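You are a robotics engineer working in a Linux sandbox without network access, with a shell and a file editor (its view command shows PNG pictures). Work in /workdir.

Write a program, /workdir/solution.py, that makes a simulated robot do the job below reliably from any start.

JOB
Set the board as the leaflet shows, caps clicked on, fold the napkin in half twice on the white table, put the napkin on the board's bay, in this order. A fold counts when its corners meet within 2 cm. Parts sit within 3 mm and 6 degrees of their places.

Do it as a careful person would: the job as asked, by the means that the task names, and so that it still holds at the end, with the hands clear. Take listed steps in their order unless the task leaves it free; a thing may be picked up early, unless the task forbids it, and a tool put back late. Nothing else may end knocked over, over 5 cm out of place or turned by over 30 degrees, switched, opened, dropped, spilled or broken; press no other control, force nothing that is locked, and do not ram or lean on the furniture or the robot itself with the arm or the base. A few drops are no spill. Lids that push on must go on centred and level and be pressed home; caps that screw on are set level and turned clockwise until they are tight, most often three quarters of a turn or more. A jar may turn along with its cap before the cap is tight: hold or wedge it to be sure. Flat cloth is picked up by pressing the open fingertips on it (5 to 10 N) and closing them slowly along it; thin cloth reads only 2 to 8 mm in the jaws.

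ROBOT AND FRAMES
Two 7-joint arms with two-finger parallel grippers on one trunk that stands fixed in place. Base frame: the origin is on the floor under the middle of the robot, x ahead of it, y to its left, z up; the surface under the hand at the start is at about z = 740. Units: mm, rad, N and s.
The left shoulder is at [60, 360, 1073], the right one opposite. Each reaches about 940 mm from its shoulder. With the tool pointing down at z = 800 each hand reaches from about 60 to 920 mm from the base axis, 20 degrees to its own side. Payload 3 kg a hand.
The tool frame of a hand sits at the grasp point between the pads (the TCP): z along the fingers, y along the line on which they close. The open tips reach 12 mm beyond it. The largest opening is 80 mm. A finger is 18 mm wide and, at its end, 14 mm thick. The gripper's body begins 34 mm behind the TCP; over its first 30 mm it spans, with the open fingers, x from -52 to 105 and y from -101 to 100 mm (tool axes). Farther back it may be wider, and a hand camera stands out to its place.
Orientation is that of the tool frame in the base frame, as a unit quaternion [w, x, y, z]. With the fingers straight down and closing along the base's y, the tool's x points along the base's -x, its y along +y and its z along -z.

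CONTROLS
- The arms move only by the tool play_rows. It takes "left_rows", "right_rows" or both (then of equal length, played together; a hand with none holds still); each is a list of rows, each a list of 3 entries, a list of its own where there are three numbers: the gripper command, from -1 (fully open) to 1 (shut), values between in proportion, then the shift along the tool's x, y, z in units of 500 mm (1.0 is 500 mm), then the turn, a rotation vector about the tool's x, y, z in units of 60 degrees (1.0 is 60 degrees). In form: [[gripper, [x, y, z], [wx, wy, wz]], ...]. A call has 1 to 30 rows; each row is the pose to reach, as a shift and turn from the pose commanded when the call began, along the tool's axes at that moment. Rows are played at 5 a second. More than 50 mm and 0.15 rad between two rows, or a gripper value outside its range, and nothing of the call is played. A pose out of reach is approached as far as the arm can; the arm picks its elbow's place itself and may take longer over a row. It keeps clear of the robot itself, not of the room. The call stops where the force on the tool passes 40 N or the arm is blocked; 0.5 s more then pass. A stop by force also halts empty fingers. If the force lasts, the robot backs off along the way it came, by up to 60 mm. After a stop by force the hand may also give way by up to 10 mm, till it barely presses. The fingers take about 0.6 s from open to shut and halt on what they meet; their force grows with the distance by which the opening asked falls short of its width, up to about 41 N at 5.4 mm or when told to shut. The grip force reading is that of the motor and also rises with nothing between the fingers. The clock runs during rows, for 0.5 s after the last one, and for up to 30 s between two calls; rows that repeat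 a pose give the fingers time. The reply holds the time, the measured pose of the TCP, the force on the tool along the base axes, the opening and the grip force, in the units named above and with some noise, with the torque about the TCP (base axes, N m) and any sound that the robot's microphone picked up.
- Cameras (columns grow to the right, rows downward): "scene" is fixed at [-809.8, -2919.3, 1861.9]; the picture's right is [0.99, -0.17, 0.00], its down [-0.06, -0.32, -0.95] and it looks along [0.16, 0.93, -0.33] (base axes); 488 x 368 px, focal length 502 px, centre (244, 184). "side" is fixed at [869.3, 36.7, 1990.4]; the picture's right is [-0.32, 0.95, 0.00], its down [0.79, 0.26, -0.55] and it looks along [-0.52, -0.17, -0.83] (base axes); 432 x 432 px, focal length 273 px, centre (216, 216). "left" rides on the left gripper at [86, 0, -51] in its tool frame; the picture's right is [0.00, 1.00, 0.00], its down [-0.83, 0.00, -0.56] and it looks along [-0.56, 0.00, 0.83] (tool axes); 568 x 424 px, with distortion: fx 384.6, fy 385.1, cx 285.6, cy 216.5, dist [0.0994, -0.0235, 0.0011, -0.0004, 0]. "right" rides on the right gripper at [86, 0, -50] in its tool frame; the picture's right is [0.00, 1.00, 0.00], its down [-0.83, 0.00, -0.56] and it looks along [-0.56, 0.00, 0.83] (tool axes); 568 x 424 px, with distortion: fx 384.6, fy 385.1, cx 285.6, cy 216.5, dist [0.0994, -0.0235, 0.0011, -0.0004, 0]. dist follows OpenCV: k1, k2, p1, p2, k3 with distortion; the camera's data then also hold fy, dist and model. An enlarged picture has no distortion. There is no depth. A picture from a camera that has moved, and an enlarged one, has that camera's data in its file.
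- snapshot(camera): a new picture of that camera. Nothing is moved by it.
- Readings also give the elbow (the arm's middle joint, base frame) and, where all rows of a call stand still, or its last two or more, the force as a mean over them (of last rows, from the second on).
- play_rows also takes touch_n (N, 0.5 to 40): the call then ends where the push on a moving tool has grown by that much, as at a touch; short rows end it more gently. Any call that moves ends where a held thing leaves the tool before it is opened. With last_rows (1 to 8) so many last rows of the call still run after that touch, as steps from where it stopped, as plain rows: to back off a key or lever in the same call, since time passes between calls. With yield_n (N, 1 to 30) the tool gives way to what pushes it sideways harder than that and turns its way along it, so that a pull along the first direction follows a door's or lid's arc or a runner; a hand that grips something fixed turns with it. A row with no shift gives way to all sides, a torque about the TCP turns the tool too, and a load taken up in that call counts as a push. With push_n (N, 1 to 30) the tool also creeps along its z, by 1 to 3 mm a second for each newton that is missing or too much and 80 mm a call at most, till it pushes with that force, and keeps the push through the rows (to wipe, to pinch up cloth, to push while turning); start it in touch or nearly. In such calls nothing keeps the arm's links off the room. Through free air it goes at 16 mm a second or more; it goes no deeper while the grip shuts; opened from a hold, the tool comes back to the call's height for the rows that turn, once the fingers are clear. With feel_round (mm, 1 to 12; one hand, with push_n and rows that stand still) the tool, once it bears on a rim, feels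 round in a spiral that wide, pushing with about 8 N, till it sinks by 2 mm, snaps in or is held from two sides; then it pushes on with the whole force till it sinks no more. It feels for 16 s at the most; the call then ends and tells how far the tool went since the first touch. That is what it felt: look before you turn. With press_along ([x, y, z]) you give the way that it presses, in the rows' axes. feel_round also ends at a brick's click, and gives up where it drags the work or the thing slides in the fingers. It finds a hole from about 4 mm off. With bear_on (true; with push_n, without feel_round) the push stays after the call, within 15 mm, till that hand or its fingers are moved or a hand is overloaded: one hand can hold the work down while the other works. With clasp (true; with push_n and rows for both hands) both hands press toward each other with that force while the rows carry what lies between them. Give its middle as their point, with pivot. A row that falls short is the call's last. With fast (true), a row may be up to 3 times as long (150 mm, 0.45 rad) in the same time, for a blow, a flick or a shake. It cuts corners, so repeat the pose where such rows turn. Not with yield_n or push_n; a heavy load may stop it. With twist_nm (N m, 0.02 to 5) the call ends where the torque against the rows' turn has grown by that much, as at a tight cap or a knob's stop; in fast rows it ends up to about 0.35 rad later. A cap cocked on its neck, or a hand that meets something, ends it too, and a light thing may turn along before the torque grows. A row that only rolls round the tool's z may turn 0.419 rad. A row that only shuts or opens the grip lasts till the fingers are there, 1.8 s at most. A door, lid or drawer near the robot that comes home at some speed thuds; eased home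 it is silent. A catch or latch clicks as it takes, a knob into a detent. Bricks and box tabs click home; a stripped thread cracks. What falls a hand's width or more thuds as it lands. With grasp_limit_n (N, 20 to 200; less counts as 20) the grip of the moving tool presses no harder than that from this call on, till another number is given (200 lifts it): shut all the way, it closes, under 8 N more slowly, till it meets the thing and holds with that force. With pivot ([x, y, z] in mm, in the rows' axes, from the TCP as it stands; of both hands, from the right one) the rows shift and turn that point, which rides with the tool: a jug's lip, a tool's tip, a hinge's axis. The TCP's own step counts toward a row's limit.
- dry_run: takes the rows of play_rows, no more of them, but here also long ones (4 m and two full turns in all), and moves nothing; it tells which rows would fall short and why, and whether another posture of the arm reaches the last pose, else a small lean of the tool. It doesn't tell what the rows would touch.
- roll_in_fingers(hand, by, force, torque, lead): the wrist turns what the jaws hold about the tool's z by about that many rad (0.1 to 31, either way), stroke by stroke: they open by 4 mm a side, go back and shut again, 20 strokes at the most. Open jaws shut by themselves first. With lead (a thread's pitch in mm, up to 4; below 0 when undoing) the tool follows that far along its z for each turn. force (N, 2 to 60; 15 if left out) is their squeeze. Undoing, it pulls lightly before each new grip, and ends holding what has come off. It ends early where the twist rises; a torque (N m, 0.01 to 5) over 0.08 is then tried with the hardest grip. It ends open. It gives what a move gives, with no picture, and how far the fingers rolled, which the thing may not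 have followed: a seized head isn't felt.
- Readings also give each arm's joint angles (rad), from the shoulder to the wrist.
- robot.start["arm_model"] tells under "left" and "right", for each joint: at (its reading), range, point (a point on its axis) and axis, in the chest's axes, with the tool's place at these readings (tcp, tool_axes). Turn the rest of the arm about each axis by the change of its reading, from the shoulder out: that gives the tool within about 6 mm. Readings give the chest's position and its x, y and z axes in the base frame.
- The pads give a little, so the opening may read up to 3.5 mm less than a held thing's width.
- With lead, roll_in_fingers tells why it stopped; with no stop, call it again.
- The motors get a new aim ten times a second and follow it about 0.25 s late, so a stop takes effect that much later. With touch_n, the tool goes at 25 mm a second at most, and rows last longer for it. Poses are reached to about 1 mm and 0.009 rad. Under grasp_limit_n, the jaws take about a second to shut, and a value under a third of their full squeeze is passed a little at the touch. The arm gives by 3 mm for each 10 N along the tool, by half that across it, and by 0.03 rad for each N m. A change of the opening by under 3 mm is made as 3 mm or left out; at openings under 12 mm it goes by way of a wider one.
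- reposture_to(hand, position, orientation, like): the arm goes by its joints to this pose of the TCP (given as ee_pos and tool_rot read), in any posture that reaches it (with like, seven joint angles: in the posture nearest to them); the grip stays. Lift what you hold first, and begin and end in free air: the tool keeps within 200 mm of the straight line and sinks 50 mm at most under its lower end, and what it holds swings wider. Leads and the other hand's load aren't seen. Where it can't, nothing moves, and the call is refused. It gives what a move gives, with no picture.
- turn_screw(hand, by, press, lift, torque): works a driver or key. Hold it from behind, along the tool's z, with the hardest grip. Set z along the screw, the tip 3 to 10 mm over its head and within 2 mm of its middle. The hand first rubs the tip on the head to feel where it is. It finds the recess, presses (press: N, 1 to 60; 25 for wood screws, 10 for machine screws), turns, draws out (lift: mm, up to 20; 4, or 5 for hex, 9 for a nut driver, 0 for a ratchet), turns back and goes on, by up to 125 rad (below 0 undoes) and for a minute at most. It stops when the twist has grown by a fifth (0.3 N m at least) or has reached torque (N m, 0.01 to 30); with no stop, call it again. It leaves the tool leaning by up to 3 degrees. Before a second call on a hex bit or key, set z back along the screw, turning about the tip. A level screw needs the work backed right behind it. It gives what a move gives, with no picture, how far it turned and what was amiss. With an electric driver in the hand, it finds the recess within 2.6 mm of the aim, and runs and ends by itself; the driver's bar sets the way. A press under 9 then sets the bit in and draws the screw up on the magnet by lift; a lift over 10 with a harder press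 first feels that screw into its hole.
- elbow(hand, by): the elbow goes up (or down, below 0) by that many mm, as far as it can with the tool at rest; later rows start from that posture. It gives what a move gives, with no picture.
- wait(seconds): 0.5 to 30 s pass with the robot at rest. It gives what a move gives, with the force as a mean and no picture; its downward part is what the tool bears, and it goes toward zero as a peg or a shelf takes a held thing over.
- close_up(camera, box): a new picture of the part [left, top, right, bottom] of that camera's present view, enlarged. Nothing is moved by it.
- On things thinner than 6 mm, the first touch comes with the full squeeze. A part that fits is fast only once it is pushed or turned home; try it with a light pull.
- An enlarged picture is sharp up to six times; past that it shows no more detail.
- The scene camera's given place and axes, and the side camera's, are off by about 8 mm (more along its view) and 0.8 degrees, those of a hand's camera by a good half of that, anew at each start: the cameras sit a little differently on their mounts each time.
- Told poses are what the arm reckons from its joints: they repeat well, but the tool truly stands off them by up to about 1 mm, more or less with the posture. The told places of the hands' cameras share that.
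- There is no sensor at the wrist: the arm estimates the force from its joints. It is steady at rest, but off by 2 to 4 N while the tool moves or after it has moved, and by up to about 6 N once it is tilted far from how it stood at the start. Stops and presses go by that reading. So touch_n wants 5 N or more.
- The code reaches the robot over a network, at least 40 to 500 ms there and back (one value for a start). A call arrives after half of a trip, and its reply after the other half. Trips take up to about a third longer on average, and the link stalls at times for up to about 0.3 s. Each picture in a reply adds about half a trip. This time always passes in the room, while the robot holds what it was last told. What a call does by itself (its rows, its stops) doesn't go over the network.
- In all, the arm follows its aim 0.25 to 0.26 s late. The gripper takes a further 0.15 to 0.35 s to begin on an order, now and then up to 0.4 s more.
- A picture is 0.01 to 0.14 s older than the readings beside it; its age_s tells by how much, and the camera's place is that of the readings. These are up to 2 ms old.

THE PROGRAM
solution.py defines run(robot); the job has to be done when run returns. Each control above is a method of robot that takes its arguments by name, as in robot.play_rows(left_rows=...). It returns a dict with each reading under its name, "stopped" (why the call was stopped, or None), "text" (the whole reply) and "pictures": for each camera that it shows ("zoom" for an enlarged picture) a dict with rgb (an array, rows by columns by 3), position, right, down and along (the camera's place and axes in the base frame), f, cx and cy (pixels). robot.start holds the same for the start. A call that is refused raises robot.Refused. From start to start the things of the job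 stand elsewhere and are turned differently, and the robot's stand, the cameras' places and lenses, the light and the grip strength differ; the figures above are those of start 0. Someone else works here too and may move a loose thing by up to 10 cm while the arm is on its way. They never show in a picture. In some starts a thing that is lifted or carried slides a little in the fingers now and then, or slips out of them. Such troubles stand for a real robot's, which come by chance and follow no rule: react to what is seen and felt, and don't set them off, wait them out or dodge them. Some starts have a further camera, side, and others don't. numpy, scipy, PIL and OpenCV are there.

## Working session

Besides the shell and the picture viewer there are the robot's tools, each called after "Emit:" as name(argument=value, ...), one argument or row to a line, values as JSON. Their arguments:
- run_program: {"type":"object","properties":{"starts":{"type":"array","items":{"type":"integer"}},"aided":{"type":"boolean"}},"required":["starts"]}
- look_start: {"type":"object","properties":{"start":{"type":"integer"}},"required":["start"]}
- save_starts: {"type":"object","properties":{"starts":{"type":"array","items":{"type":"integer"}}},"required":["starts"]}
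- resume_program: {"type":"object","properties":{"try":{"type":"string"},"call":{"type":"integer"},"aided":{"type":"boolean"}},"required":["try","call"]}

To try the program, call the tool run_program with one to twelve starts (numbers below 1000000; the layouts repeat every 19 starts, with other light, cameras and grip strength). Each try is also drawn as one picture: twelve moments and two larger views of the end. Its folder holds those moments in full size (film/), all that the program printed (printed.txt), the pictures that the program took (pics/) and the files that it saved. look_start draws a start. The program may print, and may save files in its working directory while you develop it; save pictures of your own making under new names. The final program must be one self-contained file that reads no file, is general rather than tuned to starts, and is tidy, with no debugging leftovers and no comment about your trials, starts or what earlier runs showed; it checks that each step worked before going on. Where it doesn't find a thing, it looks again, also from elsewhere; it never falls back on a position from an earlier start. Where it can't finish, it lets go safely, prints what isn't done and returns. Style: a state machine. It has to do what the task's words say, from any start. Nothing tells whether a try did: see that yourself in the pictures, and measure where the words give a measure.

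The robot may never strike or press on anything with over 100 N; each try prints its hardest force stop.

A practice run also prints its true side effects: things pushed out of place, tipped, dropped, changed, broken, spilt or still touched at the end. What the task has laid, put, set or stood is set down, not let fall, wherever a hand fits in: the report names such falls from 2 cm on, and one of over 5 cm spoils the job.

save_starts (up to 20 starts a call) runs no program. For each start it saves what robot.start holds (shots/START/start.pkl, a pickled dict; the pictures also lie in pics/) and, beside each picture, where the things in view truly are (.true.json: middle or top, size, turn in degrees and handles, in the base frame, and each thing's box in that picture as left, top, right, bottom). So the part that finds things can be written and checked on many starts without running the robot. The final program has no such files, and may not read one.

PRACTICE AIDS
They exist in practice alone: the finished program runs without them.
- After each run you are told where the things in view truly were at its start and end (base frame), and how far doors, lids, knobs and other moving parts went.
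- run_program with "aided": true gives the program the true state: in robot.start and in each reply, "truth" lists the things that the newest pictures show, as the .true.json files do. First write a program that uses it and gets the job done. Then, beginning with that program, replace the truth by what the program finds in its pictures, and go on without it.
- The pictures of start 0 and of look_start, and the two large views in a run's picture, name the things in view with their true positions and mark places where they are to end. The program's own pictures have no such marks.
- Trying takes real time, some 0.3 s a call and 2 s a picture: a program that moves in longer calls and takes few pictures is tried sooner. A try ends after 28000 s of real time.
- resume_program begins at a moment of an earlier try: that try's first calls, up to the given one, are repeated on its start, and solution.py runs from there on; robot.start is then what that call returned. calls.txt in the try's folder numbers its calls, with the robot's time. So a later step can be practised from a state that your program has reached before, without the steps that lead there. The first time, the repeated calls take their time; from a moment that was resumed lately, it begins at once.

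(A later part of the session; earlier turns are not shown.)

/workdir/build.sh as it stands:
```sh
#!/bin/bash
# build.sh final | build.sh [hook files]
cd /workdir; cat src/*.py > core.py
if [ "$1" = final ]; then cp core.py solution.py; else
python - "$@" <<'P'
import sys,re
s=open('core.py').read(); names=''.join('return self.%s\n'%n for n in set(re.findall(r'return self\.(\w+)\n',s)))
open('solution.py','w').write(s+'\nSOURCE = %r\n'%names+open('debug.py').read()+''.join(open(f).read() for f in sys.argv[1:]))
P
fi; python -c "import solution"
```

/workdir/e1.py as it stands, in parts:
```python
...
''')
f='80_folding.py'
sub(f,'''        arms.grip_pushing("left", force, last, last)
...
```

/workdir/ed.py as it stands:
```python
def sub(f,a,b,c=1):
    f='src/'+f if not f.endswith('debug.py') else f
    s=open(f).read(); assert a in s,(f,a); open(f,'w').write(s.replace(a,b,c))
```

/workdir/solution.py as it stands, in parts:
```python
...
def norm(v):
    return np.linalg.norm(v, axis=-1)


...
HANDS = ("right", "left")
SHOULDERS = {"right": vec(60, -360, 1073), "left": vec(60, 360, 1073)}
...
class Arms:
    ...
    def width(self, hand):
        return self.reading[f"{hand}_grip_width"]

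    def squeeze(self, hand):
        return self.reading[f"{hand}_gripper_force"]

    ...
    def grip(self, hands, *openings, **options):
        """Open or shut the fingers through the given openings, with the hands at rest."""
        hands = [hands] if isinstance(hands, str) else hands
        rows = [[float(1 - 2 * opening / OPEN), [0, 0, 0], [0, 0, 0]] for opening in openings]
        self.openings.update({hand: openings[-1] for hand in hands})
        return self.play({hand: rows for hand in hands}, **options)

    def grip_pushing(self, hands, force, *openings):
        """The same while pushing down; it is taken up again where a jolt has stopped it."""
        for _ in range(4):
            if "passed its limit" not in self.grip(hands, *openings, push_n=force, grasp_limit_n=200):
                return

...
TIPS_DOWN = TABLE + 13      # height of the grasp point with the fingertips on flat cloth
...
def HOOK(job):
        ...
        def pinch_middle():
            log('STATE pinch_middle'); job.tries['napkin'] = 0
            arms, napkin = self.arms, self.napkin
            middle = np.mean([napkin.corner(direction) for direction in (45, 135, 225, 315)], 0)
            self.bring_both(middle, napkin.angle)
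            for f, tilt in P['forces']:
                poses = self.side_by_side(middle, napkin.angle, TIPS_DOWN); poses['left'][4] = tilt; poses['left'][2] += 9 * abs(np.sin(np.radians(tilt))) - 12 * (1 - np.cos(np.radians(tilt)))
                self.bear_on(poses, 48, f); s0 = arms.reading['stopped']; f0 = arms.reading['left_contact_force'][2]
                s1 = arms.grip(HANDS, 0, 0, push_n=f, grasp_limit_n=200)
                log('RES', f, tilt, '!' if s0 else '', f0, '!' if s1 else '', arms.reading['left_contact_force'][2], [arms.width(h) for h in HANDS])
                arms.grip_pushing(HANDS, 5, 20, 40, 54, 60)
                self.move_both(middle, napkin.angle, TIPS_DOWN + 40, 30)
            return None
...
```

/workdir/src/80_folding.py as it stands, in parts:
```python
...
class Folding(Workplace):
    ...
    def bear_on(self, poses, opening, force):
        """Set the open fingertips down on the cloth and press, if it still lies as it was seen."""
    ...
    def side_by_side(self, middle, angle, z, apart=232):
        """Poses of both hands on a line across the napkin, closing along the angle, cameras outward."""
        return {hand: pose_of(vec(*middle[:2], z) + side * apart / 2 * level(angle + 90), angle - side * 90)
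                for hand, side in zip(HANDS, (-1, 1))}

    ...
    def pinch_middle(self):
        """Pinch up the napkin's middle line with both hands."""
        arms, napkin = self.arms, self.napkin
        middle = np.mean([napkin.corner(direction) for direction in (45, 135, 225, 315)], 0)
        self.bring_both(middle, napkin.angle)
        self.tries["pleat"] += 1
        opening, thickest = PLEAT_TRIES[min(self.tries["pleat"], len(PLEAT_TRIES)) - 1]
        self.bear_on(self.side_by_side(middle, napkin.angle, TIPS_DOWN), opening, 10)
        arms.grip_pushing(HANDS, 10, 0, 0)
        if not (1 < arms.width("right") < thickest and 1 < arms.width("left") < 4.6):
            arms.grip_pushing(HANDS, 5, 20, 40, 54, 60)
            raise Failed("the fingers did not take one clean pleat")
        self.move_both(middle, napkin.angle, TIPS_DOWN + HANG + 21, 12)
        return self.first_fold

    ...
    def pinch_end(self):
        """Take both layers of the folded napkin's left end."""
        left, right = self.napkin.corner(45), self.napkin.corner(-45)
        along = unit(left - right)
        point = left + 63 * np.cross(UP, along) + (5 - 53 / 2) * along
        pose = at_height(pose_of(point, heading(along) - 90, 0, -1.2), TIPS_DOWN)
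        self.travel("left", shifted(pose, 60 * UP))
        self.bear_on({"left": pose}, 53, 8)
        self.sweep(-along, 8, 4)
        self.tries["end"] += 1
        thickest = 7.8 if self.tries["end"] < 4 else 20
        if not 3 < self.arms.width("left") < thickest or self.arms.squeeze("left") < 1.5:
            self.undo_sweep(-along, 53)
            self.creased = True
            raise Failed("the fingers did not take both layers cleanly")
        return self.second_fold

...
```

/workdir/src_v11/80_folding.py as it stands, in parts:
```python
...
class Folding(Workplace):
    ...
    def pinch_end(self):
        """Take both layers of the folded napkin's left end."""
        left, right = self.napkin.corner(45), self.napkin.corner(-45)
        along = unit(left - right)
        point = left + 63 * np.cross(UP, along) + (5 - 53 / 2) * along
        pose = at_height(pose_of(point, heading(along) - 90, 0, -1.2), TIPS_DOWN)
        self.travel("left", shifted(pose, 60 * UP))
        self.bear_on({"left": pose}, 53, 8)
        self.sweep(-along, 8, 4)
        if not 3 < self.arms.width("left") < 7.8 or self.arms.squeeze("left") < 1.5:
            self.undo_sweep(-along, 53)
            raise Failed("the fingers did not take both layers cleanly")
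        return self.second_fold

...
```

```bash
cd /workdir; for s in 1128 1147 1166; do grep ^RES runs/054_start$s/log.txt | cut -c5- | tr '\n' '|'; echo; done; python cs.py 054 -v | grep -v forces | cut -c1-360
```

```text
7 0  15.7  2.6 [2.3, 2.3]|6 0  2.2  9.2 [2.1, 2.3]|10 12 ! 2.8  15.6 [2.2, 2.2]|10 -12  2.4  2.9 [2.1, 2.3]|7 0  1.9  16.7 [2.2, 2.3]|6 0  4.5  18.4 [2.9, 2.3]|10 12  7.1 ! 3.1 [2.3, 28.3]|10 -12  3.3  15.1 [2.5, 2.1]|7 0  6.5  0.8 [2.2, 2.2]|6 0  4.6  3.8 [2.3, 2.1]|10 12  2.8 ! 1.8 [2.2, 0.0]|10 -12  31.0  9.4 [2.3, 2.2]|
7 0  11.1  14.8 [2.3, 2.3]|6 0  6.0  4.2 [2.1, 2.3]|10 12 ! 2.0  22.5 [2.3, 2.3]|10 -12  25.8  4.6 [2.5, 2.3]|7 0  7.3  -0.6 [2.1, 1.7]|6 0  31.2  0.3 [2.1, 2.3]|10 12  6.5 ! 1.2 [2.3, 1.7]|10 -12  1.0  0.3 [2.3, 2.3]|7 0  15.8  1.0 [2.3, 2.3]|6 0  0.2  1.2 [2.3, 2.5]|10 12 ! 35.7  3.4 [2.3, 2.1]|10 -12  1.4  10.7 [2.3, 2.5]|
7 0  1.4  29.7 [2.2, 1.9]|6 0  -0.5  4.3 [2.1, 2.0]|10 12 ! 4.7  2.9 [2.4, 2.2]|10 -12  4.0 ! -3.6 [2.3, 1.9]|7 0  8.0  11.5 [2.2, 2.2]|6 0  4.6  8.4 [2.1, 2.2]|10 12 ! -2.0 ! 0.8 [2.2, 1.9]|10 -12  3.4  4.5 [2.1, 2.1]|7 0  6.9  5.5 [2.2, 2.2]|6 0  0.6  -0.8 [2.2, 2.1]|10 12 ! -1.5 ! 1.3 [2.1, 2.1]|7 0  1.6  8.4 [2.2, 1.9]|6 0  1.7  3.5 [2.2, 2.2]|10 12  9.6  1.6 [2.2, 2.1]|10 -12  5.8  14.2 [2.3, 2.3]|7 0  5.2  1.6 [2.2, 2.1]|6 0  8.0  3.3 [2.1, 2.2]|10 12  16.4 ! -1.4 [2.0, 18.5]|10 -12  15.0  14.8 [2.2, 2.1]|7 0 ! -2.6  11.0 [2.1, 2.1]|6 0  19.9  1.0 [2.2, 2.1]|10 12 ! -1.3 ! -1.1 [17.7, 14.1]|10 -12  2.5  4.4 [2.3, 2.2]|
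1121 L0 {cure=smooth,wide=68} w=[2.4,2.2] firs:3 w=3.8 spoi:16 judg:6 !L seco:26[-12,-11 -2,-7 -2,-26] turn:25[15,2 6,4 19,17] !L w=5.0 !L drag:20[8,0 4,13 19,8]
1126 L5 {cure=smooth,wide=68} w=[2.4,2.4] firs:3 w=3.3 spoi:18 judg:18 reco:19 judg:17 !L seco:48[-18,-17 -8,-17 -8,-48] turn:48[32,4 19,7 40,27] w=5.7 !L drag:43[24,3 15,7 35,26]
1127 L6 {cure=smooth,wide=68} w=[2.2,2.2] firs:3 w=4.3 spoi:16 judg:17 seco:51[-16,6 -8,-18 -7,-45] turn:45[13,-3 20,5 38,24] !L w=4.0 drag:40[3,-2 17,-4 40,6]
1138 L17 {cure=accept} w=[2.2,2.0] firs:4 w=8.5 spoi:15 seco:64[10,49 -4,-3 6,61] turn:67[-47,-21 4,-1 -55,-33] w=4.9 !L drag:68[-51,-12 2,10 -56,-22]
1140 L0 {cure=smooth,wide=60} w=[2.4,2.4] firs:2 w=3.5 spoi:11 judg:14 !L seco:36[-14,-3 -7,-17 -11,-35] turn:36[13,-1 18,6 33,16] w=7.0 !L drag:36[4,12 14,11 25,26]
1145 L5 {cure=smooth,wide=60} w=[2.2,2.2] firs:4 w=4.2 spoi:35 judg:19 reco:15 judg:12 !L reco:12 judg:12 reco:13 judg:11 !L seco:30[1,4 2,-12 1,-26] turn:26[-1,1 8,10 17,19] !L w=5.3 drag:26[-4,8 4,11 20,17]
1146 L6 {cure=smooth,wide=60} w=[2.1,2.1] firs:6 w=8.3 spoi:9 judg:13 seco:35[6,-13 -6,-12 1,-35] turn:34[2,16 12,5 23,26] w=4.9 drag:36[8,24 9,12 28,23]
1157 L17 {cure=accept,wide=60} w=[2.3,2.3] firs:5 w=3.4 spoi:10 reco:8 judg:11 !L seco:22[1,-9 -6,-10 -3,-22] turn:21[0,9 12,4 16,15] !L w=5.9 drag:21[-6,13 12,8 15,12]
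1159 L0 {cure=accept} X[60.1,59.5] w=[2.1,2.1] firs:6 w=3.4 spoi:6 !L seco:19[5,3 -6,0 13,-1] turn:19[-12,3 4,-5 -9,10] !L w=5.2 drag:11[-8,6 -2,11 -3,8]
```

```bash
cd /workdir; cp src_v11/70_work.py src_v11/80_folding.py src/; cat > e2.py <<'E'
from ed import sub
sub('80_folding.py','''        """Pinch up the napkin's middle line with both hands."""
''','''        """Pinch up the napkin's middle line with both hands; a bent arm is stiff, and must press more lightly."""
''')
sub('80_folding.py','''        self.bear_on(self.side_by_side(middle, napkin.angle, TIPS_DOWN), opening, 10)
        arms.grip_pushing(HANDS, 10, 0, 0)
        if not (1 < arms.width("right") < thickest and 1 < arms.width("left") < 4.6):
''','''        poses = self.side_by_side(middle, napkin.angle, TIPS_DOWN)
        force = float(np.interp(norm(poses["left"][:2] - SHOULDERS["left"][:2]), (400, 460), (6, 10)))
        self.bear_on(poses, opening, force)
        jolted = "passed its limit" in arms.grip(HANDS, 0, 0, push_n=force)
        if jolted or not (1 < arms.width("right") < thickest and 1 < arms.width("left") < 4.6):
''')
sub('80_folding.py','''        if not 3 < self.arms.width("left") < 7.8 or self.arms.squeeze("left") < 1.5:
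''','''        self.tries["end"] += 1
        thickest = 7.8 if self.tries["end"] < 3 else 20
        if not 3 < self.arms.width("left") < thickest or self.arms.squeeze("left") < 1.5:
''')
E
python e2.py; ./build.sh final; awk 'length>120' solution.py; diff -r src src_v11; rm -rf src_v12; cp -r src src_v12; grep -n "grasp_limit_n" solution.py
```

```text
diff -r src/80_folding.py src_v11/80_folding.py
105c105
<         """Pinch up the napkin's middle line with both hands; a bent arm is stiff, and must press more lightly."""
---
>         """Pinch up the napkin's middle line with both hands."""
113,117c113,115
<         poses = self.side_by_side(middle, napkin.angle, TIPS_DOWN)
<         force = float(np.interp(norm(poses["left"][:2] - SHOULDERS["left"][:2]), (400, 460), (6, 10)))
<         self.bear_on(poses, opening, force)
<         jolted = "passed its limit" in arms.grip(HANDS, 0, 0, push_n=force)
<         if jolted or not (1 < arms.width("right") < thickest and 1 < arms.width("left") < 4.6):
---
>         self.bear_on(self.side_by_side(middle, napkin.angle, TIPS_DOWN), opening, 10)
>         arms.grip_pushing(HANDS, 10, 0, 0)
>         if not (1 < arms.width("right") < thickest and 1 < arms.width("left") < 4.6):
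141,143c139
<         self.tries["end"] += 1
<         thickest = 7.8 if self.tries["end"] < 3 else 20
<         if not 3 < self.arms.width("left") < thickest or self.arms.squeeze("left") < 1.5:
---
>         if not 3 < self.arms.width("left") < 7.8 or self.arms.squeeze("left") < 1.5:
237:            if "passed its limit" not in self.grip(hands, *openings, push_n=force, grasp_limit_n=200):
1539:        arms.grip(hand, 0, 0, grasp_limit_n=28)
1594:        arms.grip(hand, 0, 0, grasp_limit_n=28)
1764:        arms.grip(hand, 0, 0, grasp_limit_n=28)
1882:        arms.grip(list(poses), *[opening] * 4, push_n=force, grasp_limit_n=200)
```

```bash
cd /workdir; ls; wc -l solution.py; ./build.sh final; md5sum solution.py; python -c "import ast;ast.parse(open('solution.py').read())"
```

```text
a0.txt
a1.txt
align.pkl
all_truth.txt
base0.py
base1.py
bt.py
build.sh
c1.py
c2.py
cal0.py
cl.py
cmp.py
core.py
cp.py
cs.py
cv.py
debug.py
dev.py
ds.py
e1.py
e2.py
ed.py
exp.py
exp2.py
exp3.py
exp4.py
exp5.py
exp6.py
exp7.py
exp8.py
exp9.py
exp_cloth.py
h_cloth.py
h_fold.py
h_mix.py
h_track.py
h_var.py
lay.py
layouts.pkl
lg.sh
mklay.py
mont.py
mounts.pkl
par.py
pics
ps.py
ps2.py
ps3.py
ps4.py
ps5.py
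pz.py
runs
shots
sn.py
solution.py
src
src_v10
src_v11
src_v12
src_v2
src_v3
src_v4
src_v5
src_v6
src_v7
src_v8
src_v9
st.sh
start0
t1.py
t10.py
t11.py
t12.py
t13.py
t14.py
t15.py
t16.py
t17.py
t18.py
t19.py
t2.py
t20.py
t21.py
t22.py
t23.py
t24.py
t25.py
t26.py
t27.py
t28.py
t29.py
t3.py
t30.py
t31.py
t32.py
t33.py
t34.py
t35.py
t36.py
t37.py
t38.py
t39.py
t4.py
t40.py
t41.py
t42.py
t43.py
t44.py
t45.py
t46.py
t47.py
t48.py
t49.py
t5.py
t50.py
t51.py
t6.py
t7.py
t8.py
t9.py
t_cal.py
t_col.py
t_det.py
t_fit.py
t_ring.py
v
vl.py
zm.py
2090 solution.py
ab3f5fcb071fd04db5e7f330c13cfd97  solution.py
```

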